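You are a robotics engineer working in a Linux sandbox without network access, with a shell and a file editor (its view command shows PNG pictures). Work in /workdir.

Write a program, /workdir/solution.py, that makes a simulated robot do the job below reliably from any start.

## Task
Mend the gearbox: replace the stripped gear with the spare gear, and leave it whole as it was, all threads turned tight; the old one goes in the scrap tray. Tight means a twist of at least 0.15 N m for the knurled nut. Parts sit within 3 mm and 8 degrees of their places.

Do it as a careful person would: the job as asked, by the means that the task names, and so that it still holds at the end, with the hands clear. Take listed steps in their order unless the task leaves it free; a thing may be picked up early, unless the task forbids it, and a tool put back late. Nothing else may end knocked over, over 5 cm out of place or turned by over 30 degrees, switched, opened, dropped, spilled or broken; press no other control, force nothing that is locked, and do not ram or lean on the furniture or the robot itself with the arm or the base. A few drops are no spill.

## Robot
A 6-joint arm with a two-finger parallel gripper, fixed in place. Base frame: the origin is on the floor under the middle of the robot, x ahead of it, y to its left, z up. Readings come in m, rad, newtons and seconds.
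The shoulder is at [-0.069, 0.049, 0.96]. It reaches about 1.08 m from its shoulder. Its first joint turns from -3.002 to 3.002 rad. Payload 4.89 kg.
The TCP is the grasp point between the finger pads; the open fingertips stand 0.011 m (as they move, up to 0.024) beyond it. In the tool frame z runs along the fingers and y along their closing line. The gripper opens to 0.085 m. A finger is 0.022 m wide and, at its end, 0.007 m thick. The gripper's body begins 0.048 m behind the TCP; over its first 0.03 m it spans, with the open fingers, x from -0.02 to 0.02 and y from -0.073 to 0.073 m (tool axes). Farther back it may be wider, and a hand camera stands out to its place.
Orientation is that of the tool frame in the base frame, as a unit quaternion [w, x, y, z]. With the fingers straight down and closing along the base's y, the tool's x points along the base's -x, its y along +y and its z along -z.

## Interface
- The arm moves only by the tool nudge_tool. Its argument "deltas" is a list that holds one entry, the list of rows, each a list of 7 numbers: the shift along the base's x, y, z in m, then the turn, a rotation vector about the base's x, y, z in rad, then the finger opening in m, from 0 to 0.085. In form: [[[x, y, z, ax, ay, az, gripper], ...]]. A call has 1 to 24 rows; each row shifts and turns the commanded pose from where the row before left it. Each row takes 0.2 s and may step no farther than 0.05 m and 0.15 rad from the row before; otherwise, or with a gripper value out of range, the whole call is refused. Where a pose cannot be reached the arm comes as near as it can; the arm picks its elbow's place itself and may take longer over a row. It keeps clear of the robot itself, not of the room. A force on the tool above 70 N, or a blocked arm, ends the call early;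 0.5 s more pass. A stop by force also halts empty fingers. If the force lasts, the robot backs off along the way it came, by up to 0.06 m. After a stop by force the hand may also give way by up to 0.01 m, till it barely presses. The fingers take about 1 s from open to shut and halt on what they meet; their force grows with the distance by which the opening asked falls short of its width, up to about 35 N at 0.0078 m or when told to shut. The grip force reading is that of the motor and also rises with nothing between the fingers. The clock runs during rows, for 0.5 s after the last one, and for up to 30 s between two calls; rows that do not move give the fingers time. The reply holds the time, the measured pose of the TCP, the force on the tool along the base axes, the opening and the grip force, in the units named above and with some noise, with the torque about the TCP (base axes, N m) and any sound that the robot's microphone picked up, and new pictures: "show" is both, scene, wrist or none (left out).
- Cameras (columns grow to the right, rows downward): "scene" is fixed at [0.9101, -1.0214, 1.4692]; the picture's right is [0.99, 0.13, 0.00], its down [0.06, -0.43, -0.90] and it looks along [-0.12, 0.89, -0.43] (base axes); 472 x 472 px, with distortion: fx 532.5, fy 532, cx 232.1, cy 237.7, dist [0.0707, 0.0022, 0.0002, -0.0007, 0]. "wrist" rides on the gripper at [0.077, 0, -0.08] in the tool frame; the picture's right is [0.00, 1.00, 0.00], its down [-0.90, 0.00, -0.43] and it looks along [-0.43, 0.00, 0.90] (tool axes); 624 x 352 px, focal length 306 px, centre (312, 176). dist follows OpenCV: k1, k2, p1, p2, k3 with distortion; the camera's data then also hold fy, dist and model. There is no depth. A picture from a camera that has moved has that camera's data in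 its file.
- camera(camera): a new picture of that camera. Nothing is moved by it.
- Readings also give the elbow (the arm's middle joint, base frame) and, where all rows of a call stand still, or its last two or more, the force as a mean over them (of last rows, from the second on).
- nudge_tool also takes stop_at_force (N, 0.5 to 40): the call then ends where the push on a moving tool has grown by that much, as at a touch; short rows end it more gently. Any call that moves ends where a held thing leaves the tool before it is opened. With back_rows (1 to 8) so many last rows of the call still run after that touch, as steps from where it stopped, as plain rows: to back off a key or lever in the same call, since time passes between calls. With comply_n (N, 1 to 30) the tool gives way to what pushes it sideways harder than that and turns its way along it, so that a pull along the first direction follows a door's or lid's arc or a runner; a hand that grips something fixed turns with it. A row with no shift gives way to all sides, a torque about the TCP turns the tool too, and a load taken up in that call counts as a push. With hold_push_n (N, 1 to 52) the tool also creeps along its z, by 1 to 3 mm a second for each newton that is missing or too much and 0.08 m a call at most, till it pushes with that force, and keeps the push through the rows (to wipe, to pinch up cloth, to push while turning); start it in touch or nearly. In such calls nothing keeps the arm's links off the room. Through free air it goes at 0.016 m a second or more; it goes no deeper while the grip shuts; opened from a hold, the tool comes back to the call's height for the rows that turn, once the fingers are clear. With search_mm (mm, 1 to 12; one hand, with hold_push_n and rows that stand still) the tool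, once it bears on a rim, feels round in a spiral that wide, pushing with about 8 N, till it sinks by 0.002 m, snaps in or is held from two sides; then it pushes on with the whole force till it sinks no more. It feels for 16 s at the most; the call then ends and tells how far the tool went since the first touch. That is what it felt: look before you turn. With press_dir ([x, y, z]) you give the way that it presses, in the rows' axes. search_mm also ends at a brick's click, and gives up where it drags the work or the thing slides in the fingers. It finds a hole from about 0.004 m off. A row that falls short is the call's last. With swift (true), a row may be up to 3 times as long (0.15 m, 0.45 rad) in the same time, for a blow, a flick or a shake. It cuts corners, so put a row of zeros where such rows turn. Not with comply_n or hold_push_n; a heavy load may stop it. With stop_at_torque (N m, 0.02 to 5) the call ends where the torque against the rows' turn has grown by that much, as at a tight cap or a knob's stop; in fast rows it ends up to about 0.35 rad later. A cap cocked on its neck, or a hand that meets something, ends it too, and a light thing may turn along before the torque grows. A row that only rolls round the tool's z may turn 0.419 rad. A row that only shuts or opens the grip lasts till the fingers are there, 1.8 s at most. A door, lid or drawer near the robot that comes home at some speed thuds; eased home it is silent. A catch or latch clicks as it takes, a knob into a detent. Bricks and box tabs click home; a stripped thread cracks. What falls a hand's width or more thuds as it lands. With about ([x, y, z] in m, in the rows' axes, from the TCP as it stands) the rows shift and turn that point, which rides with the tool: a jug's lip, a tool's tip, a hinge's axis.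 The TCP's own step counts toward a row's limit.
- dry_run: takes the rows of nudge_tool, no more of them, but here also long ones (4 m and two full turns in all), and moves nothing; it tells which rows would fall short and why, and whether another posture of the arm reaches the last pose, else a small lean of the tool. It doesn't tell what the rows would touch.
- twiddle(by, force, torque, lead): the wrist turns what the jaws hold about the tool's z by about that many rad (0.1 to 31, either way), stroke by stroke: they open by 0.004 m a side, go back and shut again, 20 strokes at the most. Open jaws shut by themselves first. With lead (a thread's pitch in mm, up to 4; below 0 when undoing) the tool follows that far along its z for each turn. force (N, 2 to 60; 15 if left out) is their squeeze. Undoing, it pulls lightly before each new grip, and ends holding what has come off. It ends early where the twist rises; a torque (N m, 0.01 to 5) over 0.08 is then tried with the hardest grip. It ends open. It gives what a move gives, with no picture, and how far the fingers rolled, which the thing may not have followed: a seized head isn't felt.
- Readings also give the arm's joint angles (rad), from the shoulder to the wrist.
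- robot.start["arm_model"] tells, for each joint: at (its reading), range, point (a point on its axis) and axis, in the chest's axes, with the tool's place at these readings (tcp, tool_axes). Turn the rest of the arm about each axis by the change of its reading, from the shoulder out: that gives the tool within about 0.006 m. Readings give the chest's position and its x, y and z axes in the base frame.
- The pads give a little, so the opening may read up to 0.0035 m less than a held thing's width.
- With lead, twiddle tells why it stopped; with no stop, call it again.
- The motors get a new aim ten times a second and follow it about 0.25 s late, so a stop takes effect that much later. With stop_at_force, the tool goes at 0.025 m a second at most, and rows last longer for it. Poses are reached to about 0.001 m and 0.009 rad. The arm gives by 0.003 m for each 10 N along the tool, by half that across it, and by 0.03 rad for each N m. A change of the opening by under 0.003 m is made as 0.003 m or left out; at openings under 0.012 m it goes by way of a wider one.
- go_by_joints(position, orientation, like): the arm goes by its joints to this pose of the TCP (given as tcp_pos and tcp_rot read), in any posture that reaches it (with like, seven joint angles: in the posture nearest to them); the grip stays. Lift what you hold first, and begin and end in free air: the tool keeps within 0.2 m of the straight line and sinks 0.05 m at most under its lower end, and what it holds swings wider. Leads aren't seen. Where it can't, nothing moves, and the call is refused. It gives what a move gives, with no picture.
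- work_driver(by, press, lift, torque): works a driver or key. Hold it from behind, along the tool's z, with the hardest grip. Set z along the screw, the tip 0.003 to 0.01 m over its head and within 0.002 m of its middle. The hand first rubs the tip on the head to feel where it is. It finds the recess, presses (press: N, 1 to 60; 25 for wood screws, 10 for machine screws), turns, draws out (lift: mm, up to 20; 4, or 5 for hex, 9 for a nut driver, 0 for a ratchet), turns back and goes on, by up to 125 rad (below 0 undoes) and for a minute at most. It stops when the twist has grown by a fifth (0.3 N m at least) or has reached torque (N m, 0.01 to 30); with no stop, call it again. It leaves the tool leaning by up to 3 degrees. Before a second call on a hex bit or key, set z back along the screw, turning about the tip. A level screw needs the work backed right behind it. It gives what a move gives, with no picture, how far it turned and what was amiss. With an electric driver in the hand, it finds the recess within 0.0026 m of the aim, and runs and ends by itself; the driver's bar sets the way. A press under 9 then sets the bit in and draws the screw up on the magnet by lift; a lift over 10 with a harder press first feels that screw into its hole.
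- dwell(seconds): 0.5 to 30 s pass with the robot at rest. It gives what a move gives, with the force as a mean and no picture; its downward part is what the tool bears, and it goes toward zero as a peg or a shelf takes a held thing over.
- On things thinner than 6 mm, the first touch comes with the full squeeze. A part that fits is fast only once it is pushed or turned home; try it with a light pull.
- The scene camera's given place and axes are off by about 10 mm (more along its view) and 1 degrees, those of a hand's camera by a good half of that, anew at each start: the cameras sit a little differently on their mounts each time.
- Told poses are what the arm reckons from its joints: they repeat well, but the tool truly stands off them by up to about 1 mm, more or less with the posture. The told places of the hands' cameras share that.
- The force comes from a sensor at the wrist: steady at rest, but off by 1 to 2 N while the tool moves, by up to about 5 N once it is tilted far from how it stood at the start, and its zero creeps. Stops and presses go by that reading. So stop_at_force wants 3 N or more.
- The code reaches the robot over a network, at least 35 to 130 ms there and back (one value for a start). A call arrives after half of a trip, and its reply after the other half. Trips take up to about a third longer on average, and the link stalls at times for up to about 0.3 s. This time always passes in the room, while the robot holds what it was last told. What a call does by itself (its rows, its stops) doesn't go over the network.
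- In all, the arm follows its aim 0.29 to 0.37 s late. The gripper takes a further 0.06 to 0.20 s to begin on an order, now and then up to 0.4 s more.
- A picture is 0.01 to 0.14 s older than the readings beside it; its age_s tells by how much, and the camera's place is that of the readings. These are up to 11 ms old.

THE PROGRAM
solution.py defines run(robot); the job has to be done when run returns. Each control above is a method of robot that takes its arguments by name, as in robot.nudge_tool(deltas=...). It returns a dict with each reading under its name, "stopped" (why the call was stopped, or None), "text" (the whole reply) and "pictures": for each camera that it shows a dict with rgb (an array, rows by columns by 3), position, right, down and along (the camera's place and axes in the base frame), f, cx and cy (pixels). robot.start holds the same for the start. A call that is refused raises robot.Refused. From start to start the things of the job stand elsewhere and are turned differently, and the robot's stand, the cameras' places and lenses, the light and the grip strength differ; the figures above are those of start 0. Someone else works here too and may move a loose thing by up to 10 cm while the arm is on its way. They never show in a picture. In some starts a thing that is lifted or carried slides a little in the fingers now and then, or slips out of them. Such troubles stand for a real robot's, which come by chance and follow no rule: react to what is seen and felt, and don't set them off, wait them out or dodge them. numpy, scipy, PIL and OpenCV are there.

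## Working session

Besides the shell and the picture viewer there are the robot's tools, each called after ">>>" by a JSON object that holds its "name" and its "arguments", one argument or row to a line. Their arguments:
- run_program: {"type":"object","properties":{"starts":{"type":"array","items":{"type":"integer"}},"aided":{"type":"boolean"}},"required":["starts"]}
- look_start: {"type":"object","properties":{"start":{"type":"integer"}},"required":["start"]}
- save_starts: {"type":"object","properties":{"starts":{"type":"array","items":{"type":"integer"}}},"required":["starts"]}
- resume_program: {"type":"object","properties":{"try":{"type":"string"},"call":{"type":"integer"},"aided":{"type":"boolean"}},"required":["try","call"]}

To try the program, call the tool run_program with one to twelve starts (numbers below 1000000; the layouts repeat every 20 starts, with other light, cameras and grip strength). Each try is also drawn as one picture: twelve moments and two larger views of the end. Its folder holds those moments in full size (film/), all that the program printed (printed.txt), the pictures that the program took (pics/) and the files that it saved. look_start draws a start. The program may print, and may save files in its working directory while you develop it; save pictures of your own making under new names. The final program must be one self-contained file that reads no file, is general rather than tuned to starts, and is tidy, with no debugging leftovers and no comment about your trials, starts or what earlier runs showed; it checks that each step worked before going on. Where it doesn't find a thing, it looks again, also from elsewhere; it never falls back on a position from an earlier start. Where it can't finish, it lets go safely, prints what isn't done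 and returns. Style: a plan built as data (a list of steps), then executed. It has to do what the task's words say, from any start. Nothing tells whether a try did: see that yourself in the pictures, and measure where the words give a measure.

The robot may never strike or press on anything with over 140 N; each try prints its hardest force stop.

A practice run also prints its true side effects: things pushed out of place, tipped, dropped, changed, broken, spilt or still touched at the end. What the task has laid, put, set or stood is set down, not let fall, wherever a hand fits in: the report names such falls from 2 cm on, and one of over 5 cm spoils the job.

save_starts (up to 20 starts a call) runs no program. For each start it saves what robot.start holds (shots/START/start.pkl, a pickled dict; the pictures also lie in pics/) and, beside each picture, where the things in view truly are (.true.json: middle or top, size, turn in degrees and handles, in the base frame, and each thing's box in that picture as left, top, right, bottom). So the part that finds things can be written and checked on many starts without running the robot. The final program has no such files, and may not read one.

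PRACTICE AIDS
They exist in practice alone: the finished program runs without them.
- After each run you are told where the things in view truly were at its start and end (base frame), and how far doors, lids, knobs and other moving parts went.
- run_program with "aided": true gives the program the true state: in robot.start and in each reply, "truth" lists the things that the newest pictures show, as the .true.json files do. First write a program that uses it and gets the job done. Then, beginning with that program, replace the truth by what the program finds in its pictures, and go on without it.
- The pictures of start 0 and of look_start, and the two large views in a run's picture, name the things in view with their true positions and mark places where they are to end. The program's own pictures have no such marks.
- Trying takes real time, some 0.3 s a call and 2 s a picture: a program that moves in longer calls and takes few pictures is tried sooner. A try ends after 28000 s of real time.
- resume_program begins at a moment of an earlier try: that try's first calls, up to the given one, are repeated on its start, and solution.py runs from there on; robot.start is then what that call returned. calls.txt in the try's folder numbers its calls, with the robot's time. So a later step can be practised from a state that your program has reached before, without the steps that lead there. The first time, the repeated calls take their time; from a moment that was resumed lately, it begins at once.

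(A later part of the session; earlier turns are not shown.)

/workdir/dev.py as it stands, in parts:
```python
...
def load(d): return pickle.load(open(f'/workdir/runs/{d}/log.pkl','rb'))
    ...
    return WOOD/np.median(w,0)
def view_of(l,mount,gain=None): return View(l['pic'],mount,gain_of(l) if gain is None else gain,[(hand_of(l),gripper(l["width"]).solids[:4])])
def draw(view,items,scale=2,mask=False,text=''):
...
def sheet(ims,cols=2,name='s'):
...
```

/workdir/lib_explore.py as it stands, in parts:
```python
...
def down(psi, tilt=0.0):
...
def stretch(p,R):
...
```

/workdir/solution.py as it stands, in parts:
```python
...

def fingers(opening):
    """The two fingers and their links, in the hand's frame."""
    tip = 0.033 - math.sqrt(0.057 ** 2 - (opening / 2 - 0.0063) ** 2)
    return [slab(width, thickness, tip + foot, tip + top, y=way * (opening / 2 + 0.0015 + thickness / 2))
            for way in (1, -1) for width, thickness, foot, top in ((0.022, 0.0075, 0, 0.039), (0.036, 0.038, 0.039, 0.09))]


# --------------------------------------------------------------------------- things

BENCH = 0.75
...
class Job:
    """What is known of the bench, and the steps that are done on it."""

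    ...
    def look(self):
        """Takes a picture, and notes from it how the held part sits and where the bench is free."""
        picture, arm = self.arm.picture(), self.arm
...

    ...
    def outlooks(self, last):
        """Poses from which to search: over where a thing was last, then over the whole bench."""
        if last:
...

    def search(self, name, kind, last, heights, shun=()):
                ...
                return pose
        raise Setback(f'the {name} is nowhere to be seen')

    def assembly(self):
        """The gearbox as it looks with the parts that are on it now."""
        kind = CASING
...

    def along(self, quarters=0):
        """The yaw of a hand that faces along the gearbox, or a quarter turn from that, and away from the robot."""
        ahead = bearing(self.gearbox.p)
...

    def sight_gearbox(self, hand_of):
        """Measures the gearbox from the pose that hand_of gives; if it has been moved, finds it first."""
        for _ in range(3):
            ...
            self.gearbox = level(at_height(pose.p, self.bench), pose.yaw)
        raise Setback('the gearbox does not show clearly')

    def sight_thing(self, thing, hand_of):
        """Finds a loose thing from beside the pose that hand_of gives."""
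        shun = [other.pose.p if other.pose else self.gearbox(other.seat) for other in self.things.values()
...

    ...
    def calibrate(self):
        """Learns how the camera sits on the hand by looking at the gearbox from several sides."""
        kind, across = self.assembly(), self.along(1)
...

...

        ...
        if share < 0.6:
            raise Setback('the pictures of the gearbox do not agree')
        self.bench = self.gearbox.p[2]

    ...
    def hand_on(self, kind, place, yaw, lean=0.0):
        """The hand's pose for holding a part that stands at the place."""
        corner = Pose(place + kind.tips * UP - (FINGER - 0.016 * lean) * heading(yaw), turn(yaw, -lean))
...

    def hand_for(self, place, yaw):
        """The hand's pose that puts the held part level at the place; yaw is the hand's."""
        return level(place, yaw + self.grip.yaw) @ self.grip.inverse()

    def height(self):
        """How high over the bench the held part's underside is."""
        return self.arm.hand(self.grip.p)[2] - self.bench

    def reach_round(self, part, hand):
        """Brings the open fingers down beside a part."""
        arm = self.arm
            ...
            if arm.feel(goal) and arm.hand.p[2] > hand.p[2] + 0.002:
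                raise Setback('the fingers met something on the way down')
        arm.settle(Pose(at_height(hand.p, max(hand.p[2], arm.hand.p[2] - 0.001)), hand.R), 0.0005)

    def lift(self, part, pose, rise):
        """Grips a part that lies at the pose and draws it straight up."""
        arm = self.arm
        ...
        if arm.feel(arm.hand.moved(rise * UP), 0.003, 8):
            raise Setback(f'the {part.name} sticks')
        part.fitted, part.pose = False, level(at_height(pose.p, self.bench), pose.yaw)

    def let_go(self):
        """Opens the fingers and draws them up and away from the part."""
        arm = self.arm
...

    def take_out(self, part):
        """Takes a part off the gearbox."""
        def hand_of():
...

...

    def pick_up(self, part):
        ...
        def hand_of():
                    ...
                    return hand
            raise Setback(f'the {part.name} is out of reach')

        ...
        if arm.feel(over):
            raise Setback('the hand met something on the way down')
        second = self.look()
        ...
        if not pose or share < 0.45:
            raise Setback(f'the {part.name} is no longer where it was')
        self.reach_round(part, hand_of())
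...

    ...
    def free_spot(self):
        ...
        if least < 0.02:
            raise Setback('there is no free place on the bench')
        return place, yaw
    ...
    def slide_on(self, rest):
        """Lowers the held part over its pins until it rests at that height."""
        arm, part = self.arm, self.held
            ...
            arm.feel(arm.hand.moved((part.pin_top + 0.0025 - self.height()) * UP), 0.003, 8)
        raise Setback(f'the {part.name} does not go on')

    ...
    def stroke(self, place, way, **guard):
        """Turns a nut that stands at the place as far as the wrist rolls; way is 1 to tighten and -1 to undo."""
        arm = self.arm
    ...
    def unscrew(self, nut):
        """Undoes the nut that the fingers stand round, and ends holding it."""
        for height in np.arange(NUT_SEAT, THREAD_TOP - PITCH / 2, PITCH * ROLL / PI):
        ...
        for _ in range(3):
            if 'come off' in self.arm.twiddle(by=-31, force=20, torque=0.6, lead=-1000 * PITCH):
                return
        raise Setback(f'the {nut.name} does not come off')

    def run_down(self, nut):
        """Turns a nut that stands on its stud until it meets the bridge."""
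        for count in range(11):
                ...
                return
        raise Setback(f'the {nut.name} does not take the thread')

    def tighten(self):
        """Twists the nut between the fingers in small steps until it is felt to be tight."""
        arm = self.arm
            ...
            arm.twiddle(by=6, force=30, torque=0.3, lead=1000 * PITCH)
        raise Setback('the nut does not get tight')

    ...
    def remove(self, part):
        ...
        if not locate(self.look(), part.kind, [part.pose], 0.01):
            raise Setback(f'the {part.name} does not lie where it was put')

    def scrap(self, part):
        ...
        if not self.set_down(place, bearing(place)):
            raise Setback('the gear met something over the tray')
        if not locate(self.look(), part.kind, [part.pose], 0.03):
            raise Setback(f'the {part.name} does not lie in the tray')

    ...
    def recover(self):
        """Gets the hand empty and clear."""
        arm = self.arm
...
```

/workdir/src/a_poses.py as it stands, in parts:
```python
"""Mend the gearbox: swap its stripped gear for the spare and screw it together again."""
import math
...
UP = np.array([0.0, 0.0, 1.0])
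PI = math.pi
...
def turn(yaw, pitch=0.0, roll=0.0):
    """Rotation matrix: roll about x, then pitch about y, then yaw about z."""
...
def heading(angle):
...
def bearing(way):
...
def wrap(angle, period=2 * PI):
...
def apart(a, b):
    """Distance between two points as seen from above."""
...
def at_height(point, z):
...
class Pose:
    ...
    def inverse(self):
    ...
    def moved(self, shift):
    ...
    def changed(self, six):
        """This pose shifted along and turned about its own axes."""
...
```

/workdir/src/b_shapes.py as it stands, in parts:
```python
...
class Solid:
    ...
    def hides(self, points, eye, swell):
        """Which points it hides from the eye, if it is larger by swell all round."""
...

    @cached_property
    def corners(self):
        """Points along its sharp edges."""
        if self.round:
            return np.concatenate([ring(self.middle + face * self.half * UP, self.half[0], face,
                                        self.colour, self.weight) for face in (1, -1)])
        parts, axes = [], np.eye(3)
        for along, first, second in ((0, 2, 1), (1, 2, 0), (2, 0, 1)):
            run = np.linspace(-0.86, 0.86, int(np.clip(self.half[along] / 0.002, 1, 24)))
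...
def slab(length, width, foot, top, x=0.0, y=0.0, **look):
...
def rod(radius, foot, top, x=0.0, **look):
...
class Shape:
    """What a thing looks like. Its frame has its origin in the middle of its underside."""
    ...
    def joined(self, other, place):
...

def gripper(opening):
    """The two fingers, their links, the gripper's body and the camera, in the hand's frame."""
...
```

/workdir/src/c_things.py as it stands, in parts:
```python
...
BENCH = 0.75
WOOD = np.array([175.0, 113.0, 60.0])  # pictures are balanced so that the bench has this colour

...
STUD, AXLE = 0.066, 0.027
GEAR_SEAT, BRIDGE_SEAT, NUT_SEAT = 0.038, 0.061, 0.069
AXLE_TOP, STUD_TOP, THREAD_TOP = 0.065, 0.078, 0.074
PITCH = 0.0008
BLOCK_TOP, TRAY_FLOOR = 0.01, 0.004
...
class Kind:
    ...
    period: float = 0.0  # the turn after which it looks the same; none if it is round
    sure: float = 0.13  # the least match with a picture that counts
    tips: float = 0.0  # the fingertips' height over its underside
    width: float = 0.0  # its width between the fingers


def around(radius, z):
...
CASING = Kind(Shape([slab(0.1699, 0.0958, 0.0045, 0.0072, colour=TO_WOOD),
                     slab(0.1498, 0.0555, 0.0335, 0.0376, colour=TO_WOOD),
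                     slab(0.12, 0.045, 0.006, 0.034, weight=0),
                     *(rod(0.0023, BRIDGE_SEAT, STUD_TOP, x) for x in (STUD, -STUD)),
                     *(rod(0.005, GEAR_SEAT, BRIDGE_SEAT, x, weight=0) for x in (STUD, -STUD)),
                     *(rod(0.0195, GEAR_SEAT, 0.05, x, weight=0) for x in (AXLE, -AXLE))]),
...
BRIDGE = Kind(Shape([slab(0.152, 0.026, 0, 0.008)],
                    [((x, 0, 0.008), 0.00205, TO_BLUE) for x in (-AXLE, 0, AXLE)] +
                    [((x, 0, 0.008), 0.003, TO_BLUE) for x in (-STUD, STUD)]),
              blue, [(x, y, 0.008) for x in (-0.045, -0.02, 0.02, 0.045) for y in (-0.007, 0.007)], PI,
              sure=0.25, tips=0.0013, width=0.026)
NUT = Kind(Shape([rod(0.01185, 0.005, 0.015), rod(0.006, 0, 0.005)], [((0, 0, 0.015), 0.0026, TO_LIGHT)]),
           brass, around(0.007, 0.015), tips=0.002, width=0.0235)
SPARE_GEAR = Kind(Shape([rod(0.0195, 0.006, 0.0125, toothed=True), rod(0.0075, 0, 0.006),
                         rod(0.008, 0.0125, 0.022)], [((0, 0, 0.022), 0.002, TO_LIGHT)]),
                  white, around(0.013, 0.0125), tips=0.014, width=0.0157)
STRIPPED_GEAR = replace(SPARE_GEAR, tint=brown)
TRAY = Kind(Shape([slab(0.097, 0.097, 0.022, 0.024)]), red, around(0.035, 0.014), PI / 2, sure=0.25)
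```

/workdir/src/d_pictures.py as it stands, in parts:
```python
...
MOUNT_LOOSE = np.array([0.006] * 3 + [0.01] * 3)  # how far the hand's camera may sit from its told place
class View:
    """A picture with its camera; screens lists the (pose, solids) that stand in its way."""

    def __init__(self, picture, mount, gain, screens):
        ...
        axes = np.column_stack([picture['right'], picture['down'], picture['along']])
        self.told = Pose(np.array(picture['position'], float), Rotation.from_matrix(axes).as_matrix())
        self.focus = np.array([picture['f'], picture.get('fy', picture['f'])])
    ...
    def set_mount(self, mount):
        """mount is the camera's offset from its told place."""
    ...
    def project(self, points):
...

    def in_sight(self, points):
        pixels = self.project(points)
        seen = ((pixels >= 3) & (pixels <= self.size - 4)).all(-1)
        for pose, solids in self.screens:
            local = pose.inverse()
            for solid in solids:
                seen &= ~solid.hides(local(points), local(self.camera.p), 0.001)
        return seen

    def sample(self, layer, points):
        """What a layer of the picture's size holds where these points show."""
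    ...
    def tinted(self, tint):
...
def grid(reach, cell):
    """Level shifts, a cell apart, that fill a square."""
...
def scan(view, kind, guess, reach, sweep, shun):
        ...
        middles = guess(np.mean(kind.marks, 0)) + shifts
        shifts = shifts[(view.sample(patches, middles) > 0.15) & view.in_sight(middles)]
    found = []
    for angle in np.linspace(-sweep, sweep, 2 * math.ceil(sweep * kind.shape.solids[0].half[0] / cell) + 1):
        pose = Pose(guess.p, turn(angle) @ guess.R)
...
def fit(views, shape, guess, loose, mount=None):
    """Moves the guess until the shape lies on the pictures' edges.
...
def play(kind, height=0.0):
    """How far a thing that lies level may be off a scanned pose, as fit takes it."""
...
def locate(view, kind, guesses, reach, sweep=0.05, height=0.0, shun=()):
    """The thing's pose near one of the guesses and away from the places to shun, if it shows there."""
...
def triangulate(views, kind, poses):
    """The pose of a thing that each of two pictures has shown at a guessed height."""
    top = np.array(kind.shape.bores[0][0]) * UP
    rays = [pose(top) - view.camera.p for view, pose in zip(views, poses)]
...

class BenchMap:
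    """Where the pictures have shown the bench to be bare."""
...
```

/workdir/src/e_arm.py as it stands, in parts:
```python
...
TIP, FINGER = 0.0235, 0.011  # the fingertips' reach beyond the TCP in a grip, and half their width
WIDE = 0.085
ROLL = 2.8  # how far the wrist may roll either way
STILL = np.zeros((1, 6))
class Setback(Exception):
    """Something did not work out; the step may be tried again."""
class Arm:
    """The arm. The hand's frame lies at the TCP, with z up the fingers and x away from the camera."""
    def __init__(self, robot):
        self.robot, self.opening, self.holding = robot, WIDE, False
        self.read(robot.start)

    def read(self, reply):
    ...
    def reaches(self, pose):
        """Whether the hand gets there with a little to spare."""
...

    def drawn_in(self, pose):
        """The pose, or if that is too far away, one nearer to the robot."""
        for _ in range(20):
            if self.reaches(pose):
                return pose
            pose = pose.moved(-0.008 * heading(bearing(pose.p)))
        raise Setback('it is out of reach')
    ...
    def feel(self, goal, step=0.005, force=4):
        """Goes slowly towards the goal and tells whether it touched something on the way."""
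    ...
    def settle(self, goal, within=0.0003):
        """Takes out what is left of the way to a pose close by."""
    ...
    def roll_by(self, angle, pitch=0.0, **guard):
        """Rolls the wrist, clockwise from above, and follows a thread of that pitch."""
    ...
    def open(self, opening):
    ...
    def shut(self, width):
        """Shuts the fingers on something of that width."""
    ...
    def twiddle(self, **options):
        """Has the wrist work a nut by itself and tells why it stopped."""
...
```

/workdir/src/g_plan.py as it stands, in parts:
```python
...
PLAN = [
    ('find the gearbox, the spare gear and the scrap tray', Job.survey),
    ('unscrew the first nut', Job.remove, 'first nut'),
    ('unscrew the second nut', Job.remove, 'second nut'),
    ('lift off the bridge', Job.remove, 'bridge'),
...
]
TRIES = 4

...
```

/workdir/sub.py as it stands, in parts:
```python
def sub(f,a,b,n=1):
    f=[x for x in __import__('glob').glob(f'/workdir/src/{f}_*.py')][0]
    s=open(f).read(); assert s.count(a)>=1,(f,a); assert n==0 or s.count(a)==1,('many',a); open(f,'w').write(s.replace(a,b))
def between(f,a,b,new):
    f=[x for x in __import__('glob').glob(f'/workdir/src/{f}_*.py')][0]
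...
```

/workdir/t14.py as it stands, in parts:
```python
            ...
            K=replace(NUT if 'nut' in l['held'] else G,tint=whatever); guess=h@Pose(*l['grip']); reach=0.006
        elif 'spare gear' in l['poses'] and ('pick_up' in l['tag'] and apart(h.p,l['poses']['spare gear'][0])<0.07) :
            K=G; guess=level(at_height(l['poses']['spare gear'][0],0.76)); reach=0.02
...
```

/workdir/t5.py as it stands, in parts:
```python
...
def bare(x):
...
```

```bash
cd /workdir && python - <<'E'
from sub import *
between('b','def gripper(',None,'''def fingers(opening):
    """The two fingers and their links, in the hand's frame."""
    tip, out = 0.033 - math.sqrt(0.057 ** 2 - (opening / 2 - 0.0063) ** 2), opening / 2 + 0.0015
    return Shape([slab(width, thickness, tip + foot, tip + top, y=way * (out + thickness / 2)) for way in (1, -1)
                  for width, thickness, foot, top in ((0.022, 0.0075, 0, 0.039), (0.036, 0.038, 0.039, 0.09))])


PALM = Shape([slab(0.05, 0.08, 0.048, 0.15), slab(0.05, 0.08, 0.066, 0.11, x=-0.08)])  # with the camera
''')
sub('c',"    sure: float = 0.13  #","    sure: float = 0.17  #")
sub('c','''PI / 2, sure=0.25)''','''PI / 2, sure=0.25,
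            bulk=Shape([slab(0.097, 0.097, 0, TRAY_FLOOR)] +
                       [slab(0.097, 0.004, 0, 0.024, y=side) for side in (0.047, -0.047)] +
                       [slab(0.004, 0.097, 0, 0.024, x=side) for side in (0.047, -0.047)]))
BLOCK = Shape([rod(0.037, 0, BLOCK_TOP)])''')
sub('c','''  # its width between the fingers
''','''  # its width between the fingers
    bulk: Shape = None  # the room that it takes up, if its shape does not tell
''')
between('d','    def in_sight(','    def sample(','''    def in_sight(self, points):
        pixels = self.project(points)
        seen = ((pixels >= 3) & (pixels <= self.size - 4)).all(-1)
        for pose, shape in self.screens:
            local = pose.inverse()
            for solid in shape.solids:
                seen[seen] = ~solid.hides(local(points[seen]), local(self.camera.p), 0.001)
        return seen

''')
sub('d','the (pose, solids) that','the (pose, shape) of things that')
sub('d','''        shifts = shifts[(view.sample(patches, middles) > 0.15) & view.in_sight(middles)]
''','''        shifts = shifts[(view.sample(patches, middles) > 0.15) & view.in_sight(middles)]
        shifts = shifts[view.sample(view.tinted(wooden), guess(around(0.1, 0)) + shifts[:, None]).sum(1) >= 2]
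''')
between('d','class BenchMap',None,'''def patch(corners, size):
    """A mask of that size, set within the corners' convex hull."""
    hull = cv2.convexHull(np.int32(np.clip(np.rint(corners), -9999, 9999)))
    return cv2.fillConvexPoly(np.zeros(size, np.uint8), hull, 1) > 0


class BenchMap:
    """Where the pictures have shown the bench to be bare, and from that how much room there is over it."""
    CELL, LEVEL, HIGH = 0.003, 0.002, 0.15
    CLUTTER = 0.035  # the height allowed for things that are not known

    def __init__(self, middle):
        self.places = middle + grid(0.42, self.CELL)
        self.size = self.places.shape[:2]
        self.bare, self.pale = np.zeros((2, *self.size), bool)

    def cells(self, points):
        return np.rint((points - self.places[0, 0]) / [self.CELL, self.CELL, self.LEVEL]).astype(int)

    def distances(self, mask):
        """How far each place is from the mask."""
        return self.CELL * cv2.distanceTransform(np.uint8(~mask), cv2.DIST_L2, 5)

    def note(self, view, things):
        """Takes in a picture, but for what the known things, each a (pose, shape), hide in it."""
        hidden = np.any([patch(view.project(pose(solid.corners['at'])), view.size[::-1])
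                         for pose, shape in things for solid in shape.solids], 0)
        seen = view.in_sight(self.places) & ~view.sample(ndimage.binary_dilation(hidden, iterations=3), self.places)
        wood, light, glare = (view.sample(view.tinted(tint), self.places) for tint in (wooden, white, glaring))
        self.bare[seen & ~glare] = wood[seen & ~glare]
        self.pale[seen] = light[seen]

    def room(self, things):
        """Gives a function that tells how far clouds of points keep clear of everything, sideways.

        Wide pale things, such as a stand with a leaflet, may be tall.
        """
        tops = np.full(self.size, -np.inf)
        for pose, shape in things:
            for solid in shape.solids:
                corners = self.cells(pose(solid.corners['at']))
                covered = patch(corners[:, :2], self.size)
                tops[covered] = np.maximum(tops[covered], corners[:, 2].max())
        strange = cv2.medianBlur(np.uint8(~self.bare & (self.distances(tops > -np.inf) > 0.008)), 5)
        tall = cv2.morphologyEx(strange & self.pale, cv2.MORPH_OPEN, np.ones((8, 8)))
        for mask, berth, height in ((strange, 0.01, self.CLUTTER), (tall, 0.015, self.HIGH)):
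            near = self.distances(mask > 0) < berth
            tops[near] = np.maximum(tops[near], height / self.LEVEL)
        gaps = np.array([self.distances(tops > level) - self.distances(tops <= level)
                         for level in range(round(self.HIGH / self.LEVEL))]).T

        def clearance(clouds):
            cells = np.clip(self.cells(clouds), 0, np.array(gaps.shape) - 1)
            return gaps[cells[..., 0], cells[..., 1], cells[..., 2]].min(-1)

        return clearance
''')
sub('e','''WIDE = 0.085
''','''WRIST = 0.242  # from the TCP up to the wrist's joints
WIDE = 0.085
''')
sub('e','''        self.read(robot.start)
''','''        self.axis = np.array(robot.start['arm_model']['point'][0])
        self.read(robot.start)
''')
sub('e','''    def drawn_in(self, pose):''','''    def stretch(self, pose):
        """How far out the wrist is from the arm's first axis."""
        return np.linalg.norm((pose(WRIST * UP) - self.axis)[..., :2], axis=-1)

    def drawn_in(self, pose):''')
sub('e','''        for _ in range(20):
            if self.reaches(pose):
                return pose
            pose = pose.moved(-0.008 * heading(bearing(pose.p)))''','''        for _ in range(30):
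            if self.reaches(pose):
                return pose
            pose = pose.moved(-0.006 * heading(bearing(pose.p)))''')
E
cat > src/f_job.py <<'E'
# ------------------------------------------------------------------------------ job

CLEAR = 0.1  # what is carried at this height over the bench passes over the gearbox
SLACK = 0.014  # how much wider than a part the fingers open
TIGHT = 0.2  # N m, with a margin for the sensor


@dataclass(eq=False)
class Thing:
    name: str
    kind: Kind
    seat: np.ndarray = None  # its place in the gearbox
    pin_top: float = 0.0  # the top of the pins that it slides over
    fitted: bool = False
    stands: float = 0.0  # how high over the bench it may stand, if not on it
    pose: Pose = None  # where it was last seen lying
    astray: bool = False  # whether it has fallen from there, so that it may lie any way up


class Job:
    """What is known of the bench, and the steps that are done on it."""

    def __init__(self, robot):
        self.arm = Arm(robot)
        self.things = {thing.name: thing for thing in (
            Thing('first nut', NUT, np.array([STUD, 0, NUT_SEAT]), STUD_TOP, fitted=True),
            Thing('second nut', NUT, np.array([-STUD, 0, NUT_SEAT]), STUD_TOP, fitted=True),
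            Thing('bridge', BRIDGE, BRIDGE_SEAT * UP, STUD_TOP, fitted=True),
            Thing('stripped gear', STRIPPED_GEAR, GEAR_SEAT * UP, AXLE_TOP, fitted=True),
            Thing('spare gear', SPARE_GEAR, GEAR_SEAT * UP, AXLE_TOP, stands=BLOCK_TOP),
            Thing('scrap tray', TRAY))}
        self.gearbox, self.bench, self.bench_map = None, BENCH, None
        self.blocks = []  # where something stands that is not to be taken for bare bench
        self.held, self.grip = None, None  # the part in the fingers and its pose in the hand's frame
        self.gripped = None  # where its bores showed when it was gripped
        self.mount, self.gain, self.reach = np.zeros(6), None, None
        scene = robot.start['pictures']['scene']
        eye, along = np.array(scene['position']), np.array(scene['along'])
        self.ahead = bearing(eye + along * min((BENCH - eye[2]) / min(along[2], -0.01), 1.5))

    # What is known

    def assembly(self):
        """The gearbox as it looks with the parts that are on it now."""
        kind = CASING
        for part in self.things.values():
            if part.fitted:
                kind = replace(kind, shape=kind.shape.joined(part.kind.shape, part.seat))
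                if part.kind is BRIDGE:
                    kind = replace(kind, tint=BRIDGE.tint, marks=BRIDGE.marks + part.seat)
        return kind

    def known(self, but=None):
        """The pose and shape of each thing that is known to stand on the bench."""
        loose = [(thing.pose, thing.kind.bulk or thing.kind.shape) for thing in self.things.values()
                 if thing.pose and not thing.astray and thing not in (but, self.held)]
        return [(self.gearbox, self.assembly().shape), *loose, *((level(place), BLOCK) for place in self.blocks)]

    def along(self, quarters=0):
        """The yaw of a hand that faces along the gearbox, or a quarter turn from that, and away from the robot."""
        ahead = bearing(self.gearbox.p)
        return ahead + wrap(self.gearbox.yaw + quarters * PI / 2 - ahead, PI)

    # Looking

    def look(self):
        """Takes a picture, and notes from it how the held part sits and where the bench is free."""
        picture, arm = self.arm.picture(), self.arm
        if self.gain is None:
            rgb = np.asarray(picture['rgb'], float).reshape(-1, 3)
            orange = (rgb[:, 0] > 1.25 * rgb[:, 1]) & (rgb[:, 1] > 1.3 * rgb[:, 2])
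            self.gain = WOOD / np.median(rgb[orange], 0) if orange.mean() > 0.15 else None
        view = View(picture, self.mount, 1.0 if self.gain is None else self.gain, [(arm.hand, fingers(arm.width))])
        if self.held:
            self.check_grip(view)
            view.screens.append((arm.hand @ self.grip, self.held.kind.shape))
        if self.bench_map:
            self.bench_map.note(view, self.known())
        return view

    def check_grip(self, view):
        kind, hand = self.held.kind, self.arm.hand
        pose = locate(view, replace(kind, tint=whatever, sure=0.1), [hand @ self.grip], 0.006)
        if not pose:
            raise Setback(f'the {self.held.name} does not sit right in the fingers')
        self.grip, pixels = hand.inverse() @ pose, view.project(pose(kind.shape.mouths))
        if self.gripped is None:
            self.gripped = pixels
        if np.abs(pixels - self.gripped).max() > 3:
            raise Setback(f'the {self.held.name} has slid in the fingers')

    def look_from(self, hand):
        self.travel(hand)
        return self.look()

    def outlooks(self, last):
        """Poses from which to search: over where a thing was last, then over the whole bench."""
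        if last:
            towards = self.gearbox.p - last.p
            middle = last.p + towards * min(0.08 / max(np.linalg.norm(towards), 0.01), 1)
            yield level(at_height(middle - 0.12 * heading(bearing(middle)), self.bench + 0.24), bearing(middle))
        for swing, out in ((0, 0.76), (0.35, 0.72), (-0.35, 0.68), (0, 0.6), (0.8, 0.68), (-0.8, 0.68)):
            way = self.ahead + swing
            yield Pose(at_height(out * heading(way), self.bench + 0.36), turn(way, -0.1))

    def search(self, name, kind, last, heights, shun=()):
        """Looks for a thing from one outlook after another, with the hand empty."""
        if self.held:
            self.put_aside()
        self.arm.opening = WIDE
        for outlook in self.outlooks(last):
            view = self.look_from(outlook)
            height = view.camera.p[2] - self.bench
            middle = view.camera([0, 0, height / -view.camera.R[2, 2]])
            guesses = [level(middle + z * UP, last.yaw if last else 0.0) for z in heights]
            pose = locate(view, kind, guesses, height, PI, 0.004, shun)
            if pose:
                return pose
        raise Setback(f'the {name} is nowhere to be seen')

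    def sight_gearbox(self, hand_of):
        """Measures the gearbox from the pose that hand_of gives; if it has been moved, finds it first."""
        held = self.held
        for _ in range(3):
            view = self.look_from(hand_of())
            pose = locate(view, self.assembly(), [self.gearbox], 0.012)
            if pose and apart(pose.p, self.gearbox.p) < 0.008:
                self.gearbox = pose
                return view
            pose = pose or self.search('gearbox', self.assembly(), self.gearbox, [0])
            self.gearbox = level(at_height(pose.p, self.bench), pose.yaw)
            if held is not self.held:
                break
        raise Setback('the gearbox is not where it was')

    def sight_thing(self, thing, hand_of):
        """Finds a loose thing from beside the pose that hand_of gives."""
        held = self.held
        shun = [other.pose.p if other.pose else self.gearbox(other.seat) for other in self.things.values()
                if other is not thing and other.kind is thing.kind]
        for _ in range(3):
            hand = hand_of()
            view = self.look_from(hand.moved(0.05 * np.sign(hand.inverse()(self.gearbox.p)[1]) * hand.R[:, 1]))
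            rests = [Pose(at_height(thing.pose.p, self.bench + z), thing.pose.R) for z in {0, thing.stands}]
            pose = locate(view, thing.kind, rests, 0.02, 0.1, 0.003, shun)
            thing.pose = pose or self.search(thing.name, thing.kind, thing.pose, {0, thing.stands}, shun)
            if pose:
                return view
            if held is not self.held:
                break
        raise Setback(f'the {thing.name} is not where it was')

    def calibrate(self):
        """Learns how the camera sits on the hand by looking at the gearbox from several sides."""
        kind, across = self.assembly(), self.along(1)
        start, views, pixels = self.gearbox, [], []

        def misses(x):
            for view in views:
                view.set_mount(x[4:])
            places = start.changed([*x[:3], 0, 0, x[3]])(kind.shape.mouths)
            return np.concatenate([(view.project(places) - seen).ravel() for view, seen in zip(views, pixels)] +
                                  [0.3 * x[4:] / MOUNT_LOOSE, [0.3 * (start.p[2] + x[2] - BENCH) / 0.002]])

        for shift, height, quarters, lean in ((0, 0.2, 0, 0), (0, 0.13, 0, 0), (0, 0.13, 1, 0), (0.05, 0.13, 0, 0.3),
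                                              (0, 0.13, -1, 0), (-0.05, 0.13, 0, 0)):
            view = self.look_from(Pose(self.gearbox([shift, 0, height]), turn(across + quarters * PI / 2, -lean)))
            pose = locate(view, kind, [self.gearbox.moved(z * UP) for z in (0, 0.006, -0.006)], 0.03, 0.04, 0.005)
            if not pose:
                raise Setback('the gearbox does not show clearly')
            views.append(view)
            pixels.append(view.project(pose(kind.shape.mouths)))
            x = least_squares(misses, np.zeros(10), x_scale=0.01).x
            self.gearbox, self.mount = start.changed([*x[:3], 0, 0, x[3]]), x[4:]
        self.gearbox, share = fit(views, kind.shape, self.gearbox, play(kind, 0.002), self.mount)
        if share < 0.6:
            raise Setback('the pictures of the gearbox do not agree')
        self.bench = self.gearbox.p[2]
        return views

    # Choosing poses for the hand

    def body(self, opening):
        """Points on the hand and on what it holds, in the hand's frame."""
        held = [self.grip(self.held.kind.shape.corners)] if self.held else []
        return np.concatenate([fingers(opening).corners, PALM.corners, *held])

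    def awkwardness(self, hand, body, clearance):
        """A cost for a pose of the hand that is near things, far out or twisted; hand.p may hold many places."""
        gap = clearance(hand.p[..., None, :] + body @ hand.R.T)
        twist = np.abs(wrap(hand.yaw - np.arctan2(hand.p[..., 1], hand.p[..., 0])))
        return (15 * np.maximum(0.018 - gap, 0) + 100 * np.maximum(0.004 - gap, 0) +
                100 * np.maximum(self.arm.stretch(hand) - self.reach, 0) + 0.03 * twist + 10 * (twist > 2.5))

    def hand_on(self, kind, place, yaw, lean=0.0):
        """The hand's pose for holding a part that stands at the place."""
        corner = Pose(place + kind.tips * UP - (FINGER - 0.016 * lean) * heading(yaw), turn(yaw, -lean))
        return corner.changed([FINGER, 0, TIP, 0, 0, 0])

    def hand_for(self, place, yaw):
        """The hand's pose that puts the held part level at the place; yaw is the hand's."""
        return level(place, yaw + self.grip.yaw) @ self.grip.inverse()

    def best_grip(self, part):
        """The hand's pose for picking up a part: clear of other things, and as upright as the reach allows."""
        pose, kind = part.pose, part.kind
        yaws = pose.yaw + np.array([0, PI]) if kind.period else bearing(pose.p) + np.arange(-9, 10) * PI / 12
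        hands = [self.hand_on(kind, pose.p, yaw, lean) for yaw in yaws for lean in np.arange(0, 0.5, 0.04)]
        clearance = self.bench_map.room(self.known(part) + [(pose.moved(-UP), shape) for shape in (kind.shape, BLOCK)])
        body = self.body(kind.width + SLACK)
        for hand in sorted(hands, key=lambda hand: self.awkwardness(hand, body, clearance) + hand.tilt)[:12]:
            if self.arm.reaches(hand.moved(0.035 * UP)):
                return hand
        raise Setback(f'the {part.name} is out of reach')

    def free_spot(self, attitude):
        """The nearest good pose of the hand for putting down what it holds, at that attitude but for the yaw."""
        clearance, body = self.bench_map.room(self.known()), self.body(self.arm.width + SLACK)[::3]
        places = self.bench_map.places[::3, ::3].reshape(-1, 3)
        places = places[(clearance(places[:, None]) > 0.01) & (self.arm.stretch(Pose(places, attitude)) < self.reach + 0.2)]
        places = places - (body @ attitude[2]).min() * UP
        choices = []
        for yaw in self.along() + np.arange(-12, 12) * PI / 12:
            hands = Pose(places, turn(yaw) @ attitude)
            cost = (self.awkwardness(hands, body, clearance) + np.linalg.norm(places - self.arm.hand.p, axis=1) +
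                    5 * np.maximum(self.arm.stretch(hands) + 0.02 - self.reach, 0) +
                    0.03 * abs(wrap(yaw - self.arm.hand.yaw)))
            choices.append((cost.min(), Pose(places[cost.argmin()], hands.R)))
        return min(choices, key=lambda choice: choice[0])[1]

    # Moving parts

    def travel(self, hand):
        body = self.body(self.arm.width)
        hang = max(TIP, -(body @ hand.R[2]).min(), -(body @ self.arm.hand.R[2]).min())
        self.arm.travel(hand, self.bench + CLEAR + hang)

    def height(self):
        """How high over the bench the held part's underside is."""
        return self.arm.hand(self.grip.p)[2] - self.bench

    def reach_round(self, part, hand):
        """Brings the open fingers down beside a part."""
        arm = self.arm
        arm.opening = part.kind.width + SLACK
        for goal in (hand.moved(0.03 * UP), hand):
            if arm.feel(goal) and arm.hand.p[2] > hand.p[2] + 0.002:
                raise Setback('the fingers met something on the way down')
        arm.settle(Pose(at_height(hand.p, max(hand.p[2], arm.hand.p[2] - 0.001)), hand.R), 0.0005)

    def lift(self, part, pose, rise):
        """Grips a part that lies at the pose and draws it straight up."""
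        arm = self.arm
        arm.shut(part.kind.width)
        grip = arm.hand.inverse() @ pose
        self.held, self.grip, self.gripped = part, Pose(grip.p * [1, 0, 1], grip.R), None
        try:
            self.look()
            if arm.feel(arm.hand.moved(rise * UP), 0.003, 8):
                raise Setback(f'the {part.name} sticks')
        except Setback:
            arm.open(part.kind.width + SLACK)
            self.held = None
            raise
        part.fitted = False

    def let_go(self):
        """Opens the fingers and draws them up and away from the part."""
        self.arm.open(self.arm.width + SLACK)
        self.held = None
        self.travel(self.arm.hand)

    def take_out(self, part):
        """Takes a part off the gearbox."""
        def hand_of():
            return self.hand_on(part.kind, self.gearbox(part.seat), self.along(part.kind is NUT))

        self.sight_gearbox(hand_of)
        self.reach_round(part, hand_of())
        seat = self.gearbox(part.seat)
        if part.kind is NUT:
            self.unscrew(part)
            seat = self.arm.hand.p - (TIP + NUT.tips) * UP
        self.lift(part, level(seat, self.gearbox.yaw), self.bench + part.pin_top + 0.004 - seat[2])

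    def pick_up(self, part):
        """Picks up a part that lies loose."""
        def hand_of():
            self.arm.opening = 0.06
            return self.best_grip(part)

        first = self.sight_thing(part, hand_of)
        part.astray = False
        grip = part.pose.inverse() @ hand_of()
        over = (part.pose @ grip).moved(0.035 * UP)
        self.travel(over)
        if self.arm.feel(over):
            raise Setback('the hand met something on the way down')
        second = self.look()
        pose = locate(second, part.kind, [part.pose], 0.012, 0.05, 0.003)
        pose, share = triangulate([first, second], part.kind, [part.pose, pose]) if pose else (None, 0)
        if share < 0.5:
            raise Setback(f'the {part.name} is no longer where it was')
        part.pose = pose
        self.reach_round(part, pose @ grip)
        self.lift(part, pose, 0.026 if part.stands else 0.005)

    def take(self, part):
        if part.fitted:
            self.take_out(part)
        else:
            self.pick_up(part)

    def set_down(self, hand):
        """Lowers the held part until it stands, as it should with the hand at that pose; tells whether it did."""
        arm, part = self.arm, self.held
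        self.travel(hand)
        touched = arm.feel(hand.moved(0.012 * UP)) or arm.feel(hand.moved(-0.007 * UP), 0.0012)
        if not touched or arm.hand.p[2] > hand.p[2] + 0.007:
            return False
        part.pose = arm.hand.moved((hand.p[2] - arm.hand.p[2]) * UP) @ self.grip
        part.pose, part.stands = level(part.pose.p, part.pose.yaw), 0.0
        self.let_go()
        return True

    def put_aside(self):
        for _ in range(4):
            hand = self.free_spot(self.hand_for(UP, 0).R)
            if self.set_down(hand):
                return
            self.blocks.append(at_height(hand.p, self.bench))
        raise Setback('there is no free place on the bench')

    def slide_on(self, rest):
        """Lowers the held part over its pins until it rests at that height."""
        arm, part = self.arm, self.held

        def hand_at(height, shift=0.0):
            place = self.gearbox(at_height(part.seat, height)) + shift
            return self.hand_for(place, yaw + wrap(self.gearbox.yaw - self.grip.yaw * bool(part.kind.period) - yaw, PI / 2))

        yaw = self.along(part.kind is NUT)
        aside = self.sight_gearbox(lambda: hand_at(CLEAR).changed([0, 0.04, 0, 0, 0, 0]))
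        above = self.sight_gearbox(lambda: hand_at(CLEAR))
        self.gearbox, _ = fit([aside, above], self.assembly().shape, self.gearbox, play(CASING))
        arm.feel(hand_at(part.pin_top + 0.008))
        for shift in [0.0, *around(0.0014, 0)]:
            arm.settle(hand_at(part.pin_top + 0.0025, shift))
            if self.work_down(rest):
                return
            arm.feel(arm.hand.moved((part.pin_top + 0.0025 - self.height()) * UP), 0.003, 8)
        raise Setback(f'the {part.name} does not go on')

    def work_down(self, rest):
        """Lets the held part sink on its pins, rocking a gear until its teeth mesh; tells whether it got down."""
        arm, part = self.arm, self.held
        for twist in (0.07, -0.14, 0.21, -0.25) * 2 if part.kind is SPARE_GEAR else (0, 0):
            arm.feel(arm.hand.moved((rest - 0.003 - self.height()) * UP), 0.0012)
            if self.height() < rest + 0.0018:
                return True
            if self.height() > part.pin_top - 0.0015:
                break
            arm.feel(arm.hand.moved(0.001 * UP))
            arm.roll_by(twist)
        return False

    # Screwing

    def stroke(self, place, way, **guard):
        """Turns a nut that stands at the place as far as the wrist rolls; way is 1 to tighten and -1 to undo."""
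        arm = self.arm
        arm.roll_by(-way * ROLL - arm.roll)
        arm.settle(self.hand_on(NUT, place, arm.hand.yaw), 0.0007)
        arm.shut(NUT.width)
        stopped = arm.roll_by(way * ROLL - arm.roll, PITCH, **guard)
        arm.open(NUT.width + 0.01)
        return stopped

    def unscrew(self, nut):
        """Undoes the nut that the fingers stand round, and ends holding it."""
        for height in np.arange(NUT_SEAT, THREAD_TOP - PITCH / 2, PITCH * ROLL / PI):
            self.stroke(self.gearbox(at_height(nut.seat, height)), -1)
        self.arm.roll_by(ROLL - 0.5 - self.arm.roll)
        for _ in range(3):
            if 'come off' in self.arm.twiddle(by=-31, force=20, torque=0.6, lead=-1000 * PITCH):
                return
        raise Setback(f'the {nut.name} does not come off')

    def run_down(self, nut):
        """Turns a nut that stands on its stud until it meets the bridge."""
        for count in range(11):
            height = max(THREAD_TOP - count * PITCH * ROLL / PI, NUT_SEAT)
            if self.stroke(self.gearbox(at_height(nut.seat, height)), 1, stop_at_torque=0.12) and count > 3:
                return
        raise Setback(f'the {nut.name} does not take the thread')

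    def tighten(self):
        """Twists the nut between the fingers in small steps until it is felt to be tight."""
        arm = self.arm
        for _ in range(3):
            arm.roll_by(-1.0 - arm.roll)
            slack = arm.twist
            arm.shut(NUT.width)
            for _ in range(15):
                arm.roll_by(0.06)
                if arm.twist - slack >= TIGHT:
                    return
            arm.open(NUT.width + 0.01)
            arm.twiddle(by=6, force=30, torque=0.3, lead=1000 * PITCH)
        raise Setback('the nut does not get tight')

    # The steps of the plan

    def survey(self):
        self.gearbox, self.mount, self.bench_map = None, np.zeros(6), None
        self.gearbox = self.search('gearbox', self.assembly(), None, [0])
        self.ahead = bearing(self.gearbox.p)
        views = self.calibrate()
        for thing in self.things.values():
            if not thing.fitted:
                thing.pose = self.search(thing.name, thing.kind, None, {0, thing.stands})
        self.blocks = [at_height(self.things['spare gear'].pose.p, self.bench)]
        self.bench_map = BenchMap(self.gearbox.p)
        for view in views:
            self.bench_map.note(view, self.known())
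        self.look()
        self.look_from(level(at_height(self.gearbox.p - 0.15 * heading(self.ahead), self.bench + 0.28), self.ahead))
        self.reach = self.arm.stretch(self.arm.drawn_in(level(heading(self.ahead) + (self.bench + 0.08) * UP, self.ahead)))

    def remove(self, part):
        self.take(part)
        self.put_aside()
        if not locate(self.look(), part.kind, [part.pose], 0.01):
            raise Setback(f'the {part.name} does not lie where it was put')

    def scrap(self, part):
        def hand_of():
            return self.hand_for(at_height(tray.pose.p, self.bench + TRAY_FLOOR), bearing(tray.pose.p))

        tray = self.things['scrap tray']
        self.take(part)
        self.sight_thing(tray, lambda: hand_of().changed([-0.02, 0, 0.12, 0, 0, 0]))
        if not self.set_down(hand_of()):
            raise Setback('the gear met something over the tray')
        part.stands = TRAY_FLOOR
        if not locate(self.look(), part.kind, [part.pose], 0.03):
            raise Setback(f'the {part.name} does not lie in the tray')

    def fit_part(self, part):
        self.take(part)
        self.slide_on(part.seat[2])
        part.fitted, part.pose = True, None
        self.let_go()
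        if not self.seated(part):
            part.fitted, part.pose, part.astray = False, self.gearbox, True
            raise Setback(f'the {part.name} does not sit in its place')

    def screw_on(self, nut):
        self.take(nut)
        self.slide_on(THREAD_TOP)
        nut.fitted, nut.pose, self.held = True, None, None
        self.arm.open(NUT.width + 0.01)
        self.run_down(nut)
        self.tighten()
        self.let_go()
        if not self.seated(nut):
            raise Setback(f'the {nut.name} does not sit on the bridge')

    def seated(self, part):
        """Whether the part shows in its place on the gearbox."""
        view = self.sight_gearbox(lambda: level(self.gearbox(part.seat), self.along(part.kind is NUT)))
        seat = level(self.gearbox(part.seat), self.gearbox.yaw)
        pose = locate(view, part.kind, [seat], 0.005)
        return pose is not None and apart(pose.p, seat.p) < 0.002

    def withdraw(self):
        self.arm.opening = WIDE
        self.look_from(next(self.outlooks(None)))

    def recover(self):
        """Gets the hand empty and clear."""
        arm, part = self.arm, self.held
        if part and arm.holding:
            self.put_aside()
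            return
        if part:
            part.fitted, part.pose, part.astray = False, arm.hand @ self.grip, True
            part.pose = level(at_height(part.pose.p, self.bench), part.pose.yaw)
        arm.open(max(arm.width, 0.04))
        self.held = None
        self.travel(arm.hand)
E
python - <<'E'
from sub import *
sub('b','''    @cached_property
    def corners(self):
        return np.concatenate([solid.corners['at'] for solid in self.solids])
''','''    @cached_property
    def corners(self):
        return np.concatenate([solid.corners['at'] for solid in self.solids])

    @cached_property
    def mouths(self):
        return np.array([middle for middle, *_ in self.bores])
''')
sub('d',"top = np.array(kind.shape.bores[0][0]) * UP","top = kind.shape.mouths[0] * UP")
sub('g','TRIES = 4','TRIES = 6')
E
sed -i 's/gripper(l\["width"\]).solids\[:4\]/fingers(l["width"])/' dev.py
cat > t11.py <<'E'
exec(open('dev.py').read())
cal=pickle.load(open('tmp/cal008.pkl','rb'))
class R:
    class Refused(Exception): pass
    start=pickle.load(open('shots/0/start.pkl','rb'))
ims=[]
todo=[(d[5:],[0,2,3,4,5,6,7,1,1,1,0]) for d in cal]+[(f'015_start{s}',[0,1,2,3,4,5,6,7,8,8,9]) for s in (40,43,51,55)]
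for d,seq in todo[int(sys.argv[1])::int(sys.argv[2])]:
    L=load(d); T={o['name']:o for o in L[0]['truth']}
    job=Job(R); seq=iter(seq); t=time.time()
    def picture():
        job.l=L[next(seq)]; job.arm.hand=hand_of(job.l); job.arm.width=job.l['width']; return job.l['pic']
    job.travel=lambda h:None; job.arm.picture=picture
    job.arm.reaches=lambda h: job.arm.stretch(h)<0.903
    job.survey(); t1=time.time()-t
    items=[]; out=[]
    for n in ('first nut','second nut','bridge'):
        th=job.things[n]; job.held=th; th.fitted=False; job.arm.width=th.kind.width
        job.arm.hand=job.hand_on(th.kind,job.gearbox(th.seat),job.along(th.kind is NUT)); job.grip=job.arm.hand.inverse()@level(job.gearbox(th.seat),job.gearbox.yaw)
        t=time.time(); h=job.free_spot(job.hand_for(UP,0).R); th.pose=h@job.grip; items+=[(th.kind.shape,th.pose),(fingers(th.kind.width+SLACK),h)]
        gap=job.bench_map.room(job.known())(h(job.body(job.arm.width+SLACK)))
        out.append(f'{n[:3]} d {apart(h.p,job.arm.hand.p):.2f} gap {gap*1000:.0f} tw {wrap(h.yaw-bearing(h.p)):.1f} {time.time()-t:.1f}s')
    job.held=None
    for n in ('first nut','second nut','bridge','spare gear'):
        th=job.things[n]; t=time.time(); h=job.best_grip(th)
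        gap=job.bench_map.room(job.known(th)+[(th.pose.moved(-UP),s) for s in (th.kind.shape,BLOCK)])(h(job.body(th.kind.width+SLACK)))
        out.append(f'pick {n[:3]} gap {gap*1000:.0f} tw {wrap(h.yaw-bearing(h.p)):.1f} lean {h.tilt:.2f}')
    items.append((fingers(0.03),h)); items.append((PALM,h))
    print(d[-2:],round(t1,1),' | '.join(out),flush=True)
    ims.append(draw(view_of(L[0],job.mount),items,1,text=d[-2:]))
    pickle.dump(ims,open(f'tmp/t11_{sys.argv[1]}.pkl','wb'))
E
(OMP_NUM_THREADS=1 python t11.py 0 2 & OMP_NUM_THREADS=1 python t11.py 1 2; wait); python -c "
exec(open('dev.py').read())
sheet(pickle.load(open('tmp/t11_0.pkl','rb'))+pickle.load(open('tmp/t11_1.pkl','rb')),3)"
```

```text
22 14.0 fir d 0.09 gap 21 tw 0.1 0.6s | sec d 0.08 gap 17 tw -0.2 0.5s | bri d 0.18 gap 15 tw 1.9 0.6s | pick fir gap 19 tw 0.3 lean 0.00 | pick sec gap 19 tw -0.3 lean 0.00 | pick bri gap 15 tw -1.2 lean 0.00 | pick spa gap 74 tw 0.0 lean 0.32
23 14.0 fir d 0.08 gap 17 tw -0.1 0.7s | sec d 0.08 gap 19 tw -0.3 0.7s | bri d 0.15 gap 19 tw 0.2 0.7s | pick fir gap 7 tw -0.8 lean 0.00 | pick sec gap 19 tw -0.3 lean 0.00 | pick bri gap 21 tw 0.2 lean 0.00 | pick spa gap 19 tw -0.8 lean 0.00
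25 12.6 fir d 0.08 gap 18 tw -0.2 0.6s | sec d 0.08 gap 17 tw -0.4 0.6s | bri d 0.15 gap 19 tw -0.5 0.6s | pick fir gap 18 tw -0.3 lean 0.00 | pick sec gap 16 tw -0.5 lean 0.00 | pick bri gap 19 tw -0.5 lean 0.00 | pick spa gap 33 tw 0.0 lean 0.12
24 13.1 fir d 0.08 gap 19 tw 0.8 0.7s | sec d 0.08 gap 22 tw 0.0 0.7s | bri d 0.11 gap 19 tw -1.0 0.7s | pick fir gap 20 tw 0.8 lean 0.00 | pick sec gap 25 tw 0.0 lean 0.00 | pick bri gap 19 tw -1.0 lean 0.00 | pick spa gap 26 tw -0.5 lean 0.00
26 12.7 fir d 0.08 gap 19 tw -0.2 0.6s | sec d 0.09 gap 18 tw -0.1 0.6s | bri d 0.12 gap 18 tw 0.7 0.6s | pick fir gap 17 tw -0.3 lean 0.00 | pick sec gap 18 tw 0.0 lean 0.00 | pick bri gap 18 tw 0.7 lean 0.00 | pick spa gap 13 tw -1.0 lean 0.00
27 14.1 fir d 0.08 gap 19 tw -0.0 0.7s | sec d 0.08 gap 19 tw 0.0 0.7s | bri d 0.11 gap 19 tw -1.2 0.6s | pick fir gap 19 tw 0.0 lean 0.00 | pick sec gap 8 tw 0.0 lean 0.00 | pick bri gap 24 tw -1.2 lean 0.00 | pick spa gap 19 tw 0.0 lean 0.00
28 14.0 fir d 0.08 gap 19 tw 0.4 0.7s | sec d 0.08 gap 19 tw 0.5 0.7s | bri d 0.13 gap 16 tw -1.1 0.7s | pick fir gap 19 tw 0.5 lean 0.00 | pick sec gap 16 tw 0.5 lean 0.00 | pick bri gap 37 tw -1.1 lean 0.00 | pick spa gap 36 tw 0.0 lean 0.00
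29 14.0 fir d 0.08 gap 18 tw 0.8 0.7s | sec d 0.07 gap 18 tw -0.1 0.7s | bri d 0.11 gap 16 tw -0.4 0.8s | pick fir gap 19 tw 0.8 lean 0.00 | pick sec gap 18 tw 0.0 lean 0.00 | pick bri gap 21 tw -0.4 lean 0.00 | pick spa gap 53 tw 0.0 lean 0.00
33 16.1 fir d 0.08 gap 19 tw 0.4 0.6s | sec d 0.08 gap 17 tw 0.3 0.6s | bri d 0.14 gap 17 tw -1.0 0.6s | pick fir gap 17 tw 0.3 lean 0.00 | pick sec gap 18 tw 0.5 lean 0.00 | pick bri gap 21 tw -1.0 lean 0.00 | pick spa gap 38 tw 0.0 lean 0.00
31 17.8 fir d 0.09 gap 19 tw 0.4 0.6s | sec d 0.09 gap 19 tw 0.1 0.6s | bri d 0.19 gap 19 tw -1.4 0.6s | pick fir gap 15 tw 0.3 lean 0.00 | pick sec gap 19 tw 0.0 lean 0.00 | pick bri gap 28 tw -1.4 lean 0.00 | pick spa gap 36 tw 0.0 lean 0.32
39 12.8 fir d 0.08 gap 18 tw 0.9 0.7s | sec d 0.08 gap 18 tw 0.8 0.7s | bri d 0.13 gap 22 tw -0.7 0.6s | pick fir gap 18 tw 0.8 lean 0.00 | pick sec gap 16 tw 1.0 lean 0.00 | pick bri gap 30 tw -0.7 lean 0.00 | pick spa gap 23 tw -0.8 lean 0.00
35 13.8 fir d 0.08 gap 17 tw 0.5 0.7s | sec d 0.08 gap 19 tw 0.1 0.6s | bri d 0.11 gap 17 tw -1.2 0.6s | pick fir gap 7 tw 0.0 lean 0.00 | pick sec gap 19 tw 0.5 lean 0.00 | pick bri gap 17 tw -1.2 lean 0.00 | pick spa gap 46 tw 0.0 lean 0.12
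43 14.6 fir d 0.08 gap 17 tw -0.1 0.7s | sec d 0.08 gap 20 tw -0.1 0.7s | bri d 0.15 gap 19 tw 0.2 0.7s | pick fir gap 7 tw -0.8 lean 0.00 | pick sec gap 19 tw 0.0 lean 0.00 | pick bri gap 19 tw 0.2 lean 0.00 | pick spa gap 23 tw -0.8 lean 0.00
40 14.5 fir d 0.08 gap 17 tw -0.0 0.6s | sec d 0.08 gap 17 tw -0.2 0.6s | bri d 0.18 gap 16 tw 1.3 0.6s | pick fir gap 19 tw 0.0 lean 0.00 | pick sec gap 17 tw -0.3 lean 0.00 | pick bri gap 29 tw 1.3 lean 0.00 | pick spa gap 49 tw 0.0 lean 0.04
55 14.7 fir d 0.08 gap 17 tw 0.5 0.6s | sec d 0.08 gap 19 tw 0.1 0.6s | bri d 0.11 gap 19 tw -1.4 0.6s | pick fir gap 13 tw 0.5 lean 0.00 | pick sec gap 19 tw 0.8 lean 0.00 | pick bri gap 23 tw -1.4 lean 0.00 | pick spa gap 49 tw 0.0 lean 0.08
51 15.4 fir d 0.09 gap 17 tw 0.1 0.5s | sec d 0.09 gap 19 tw 0.1 0.5s | bri d 0.14 gap 11 tw 0.3 0.5s | pick fir gap 24 tw 0.0 lean 0.00 | pick sec gap 17 tw 0.0 lean 0.00 | pick bri gap 17 tw 0.3 lean 0.00 | pick spa gap 57 tw 0.0 lean 0.28
```

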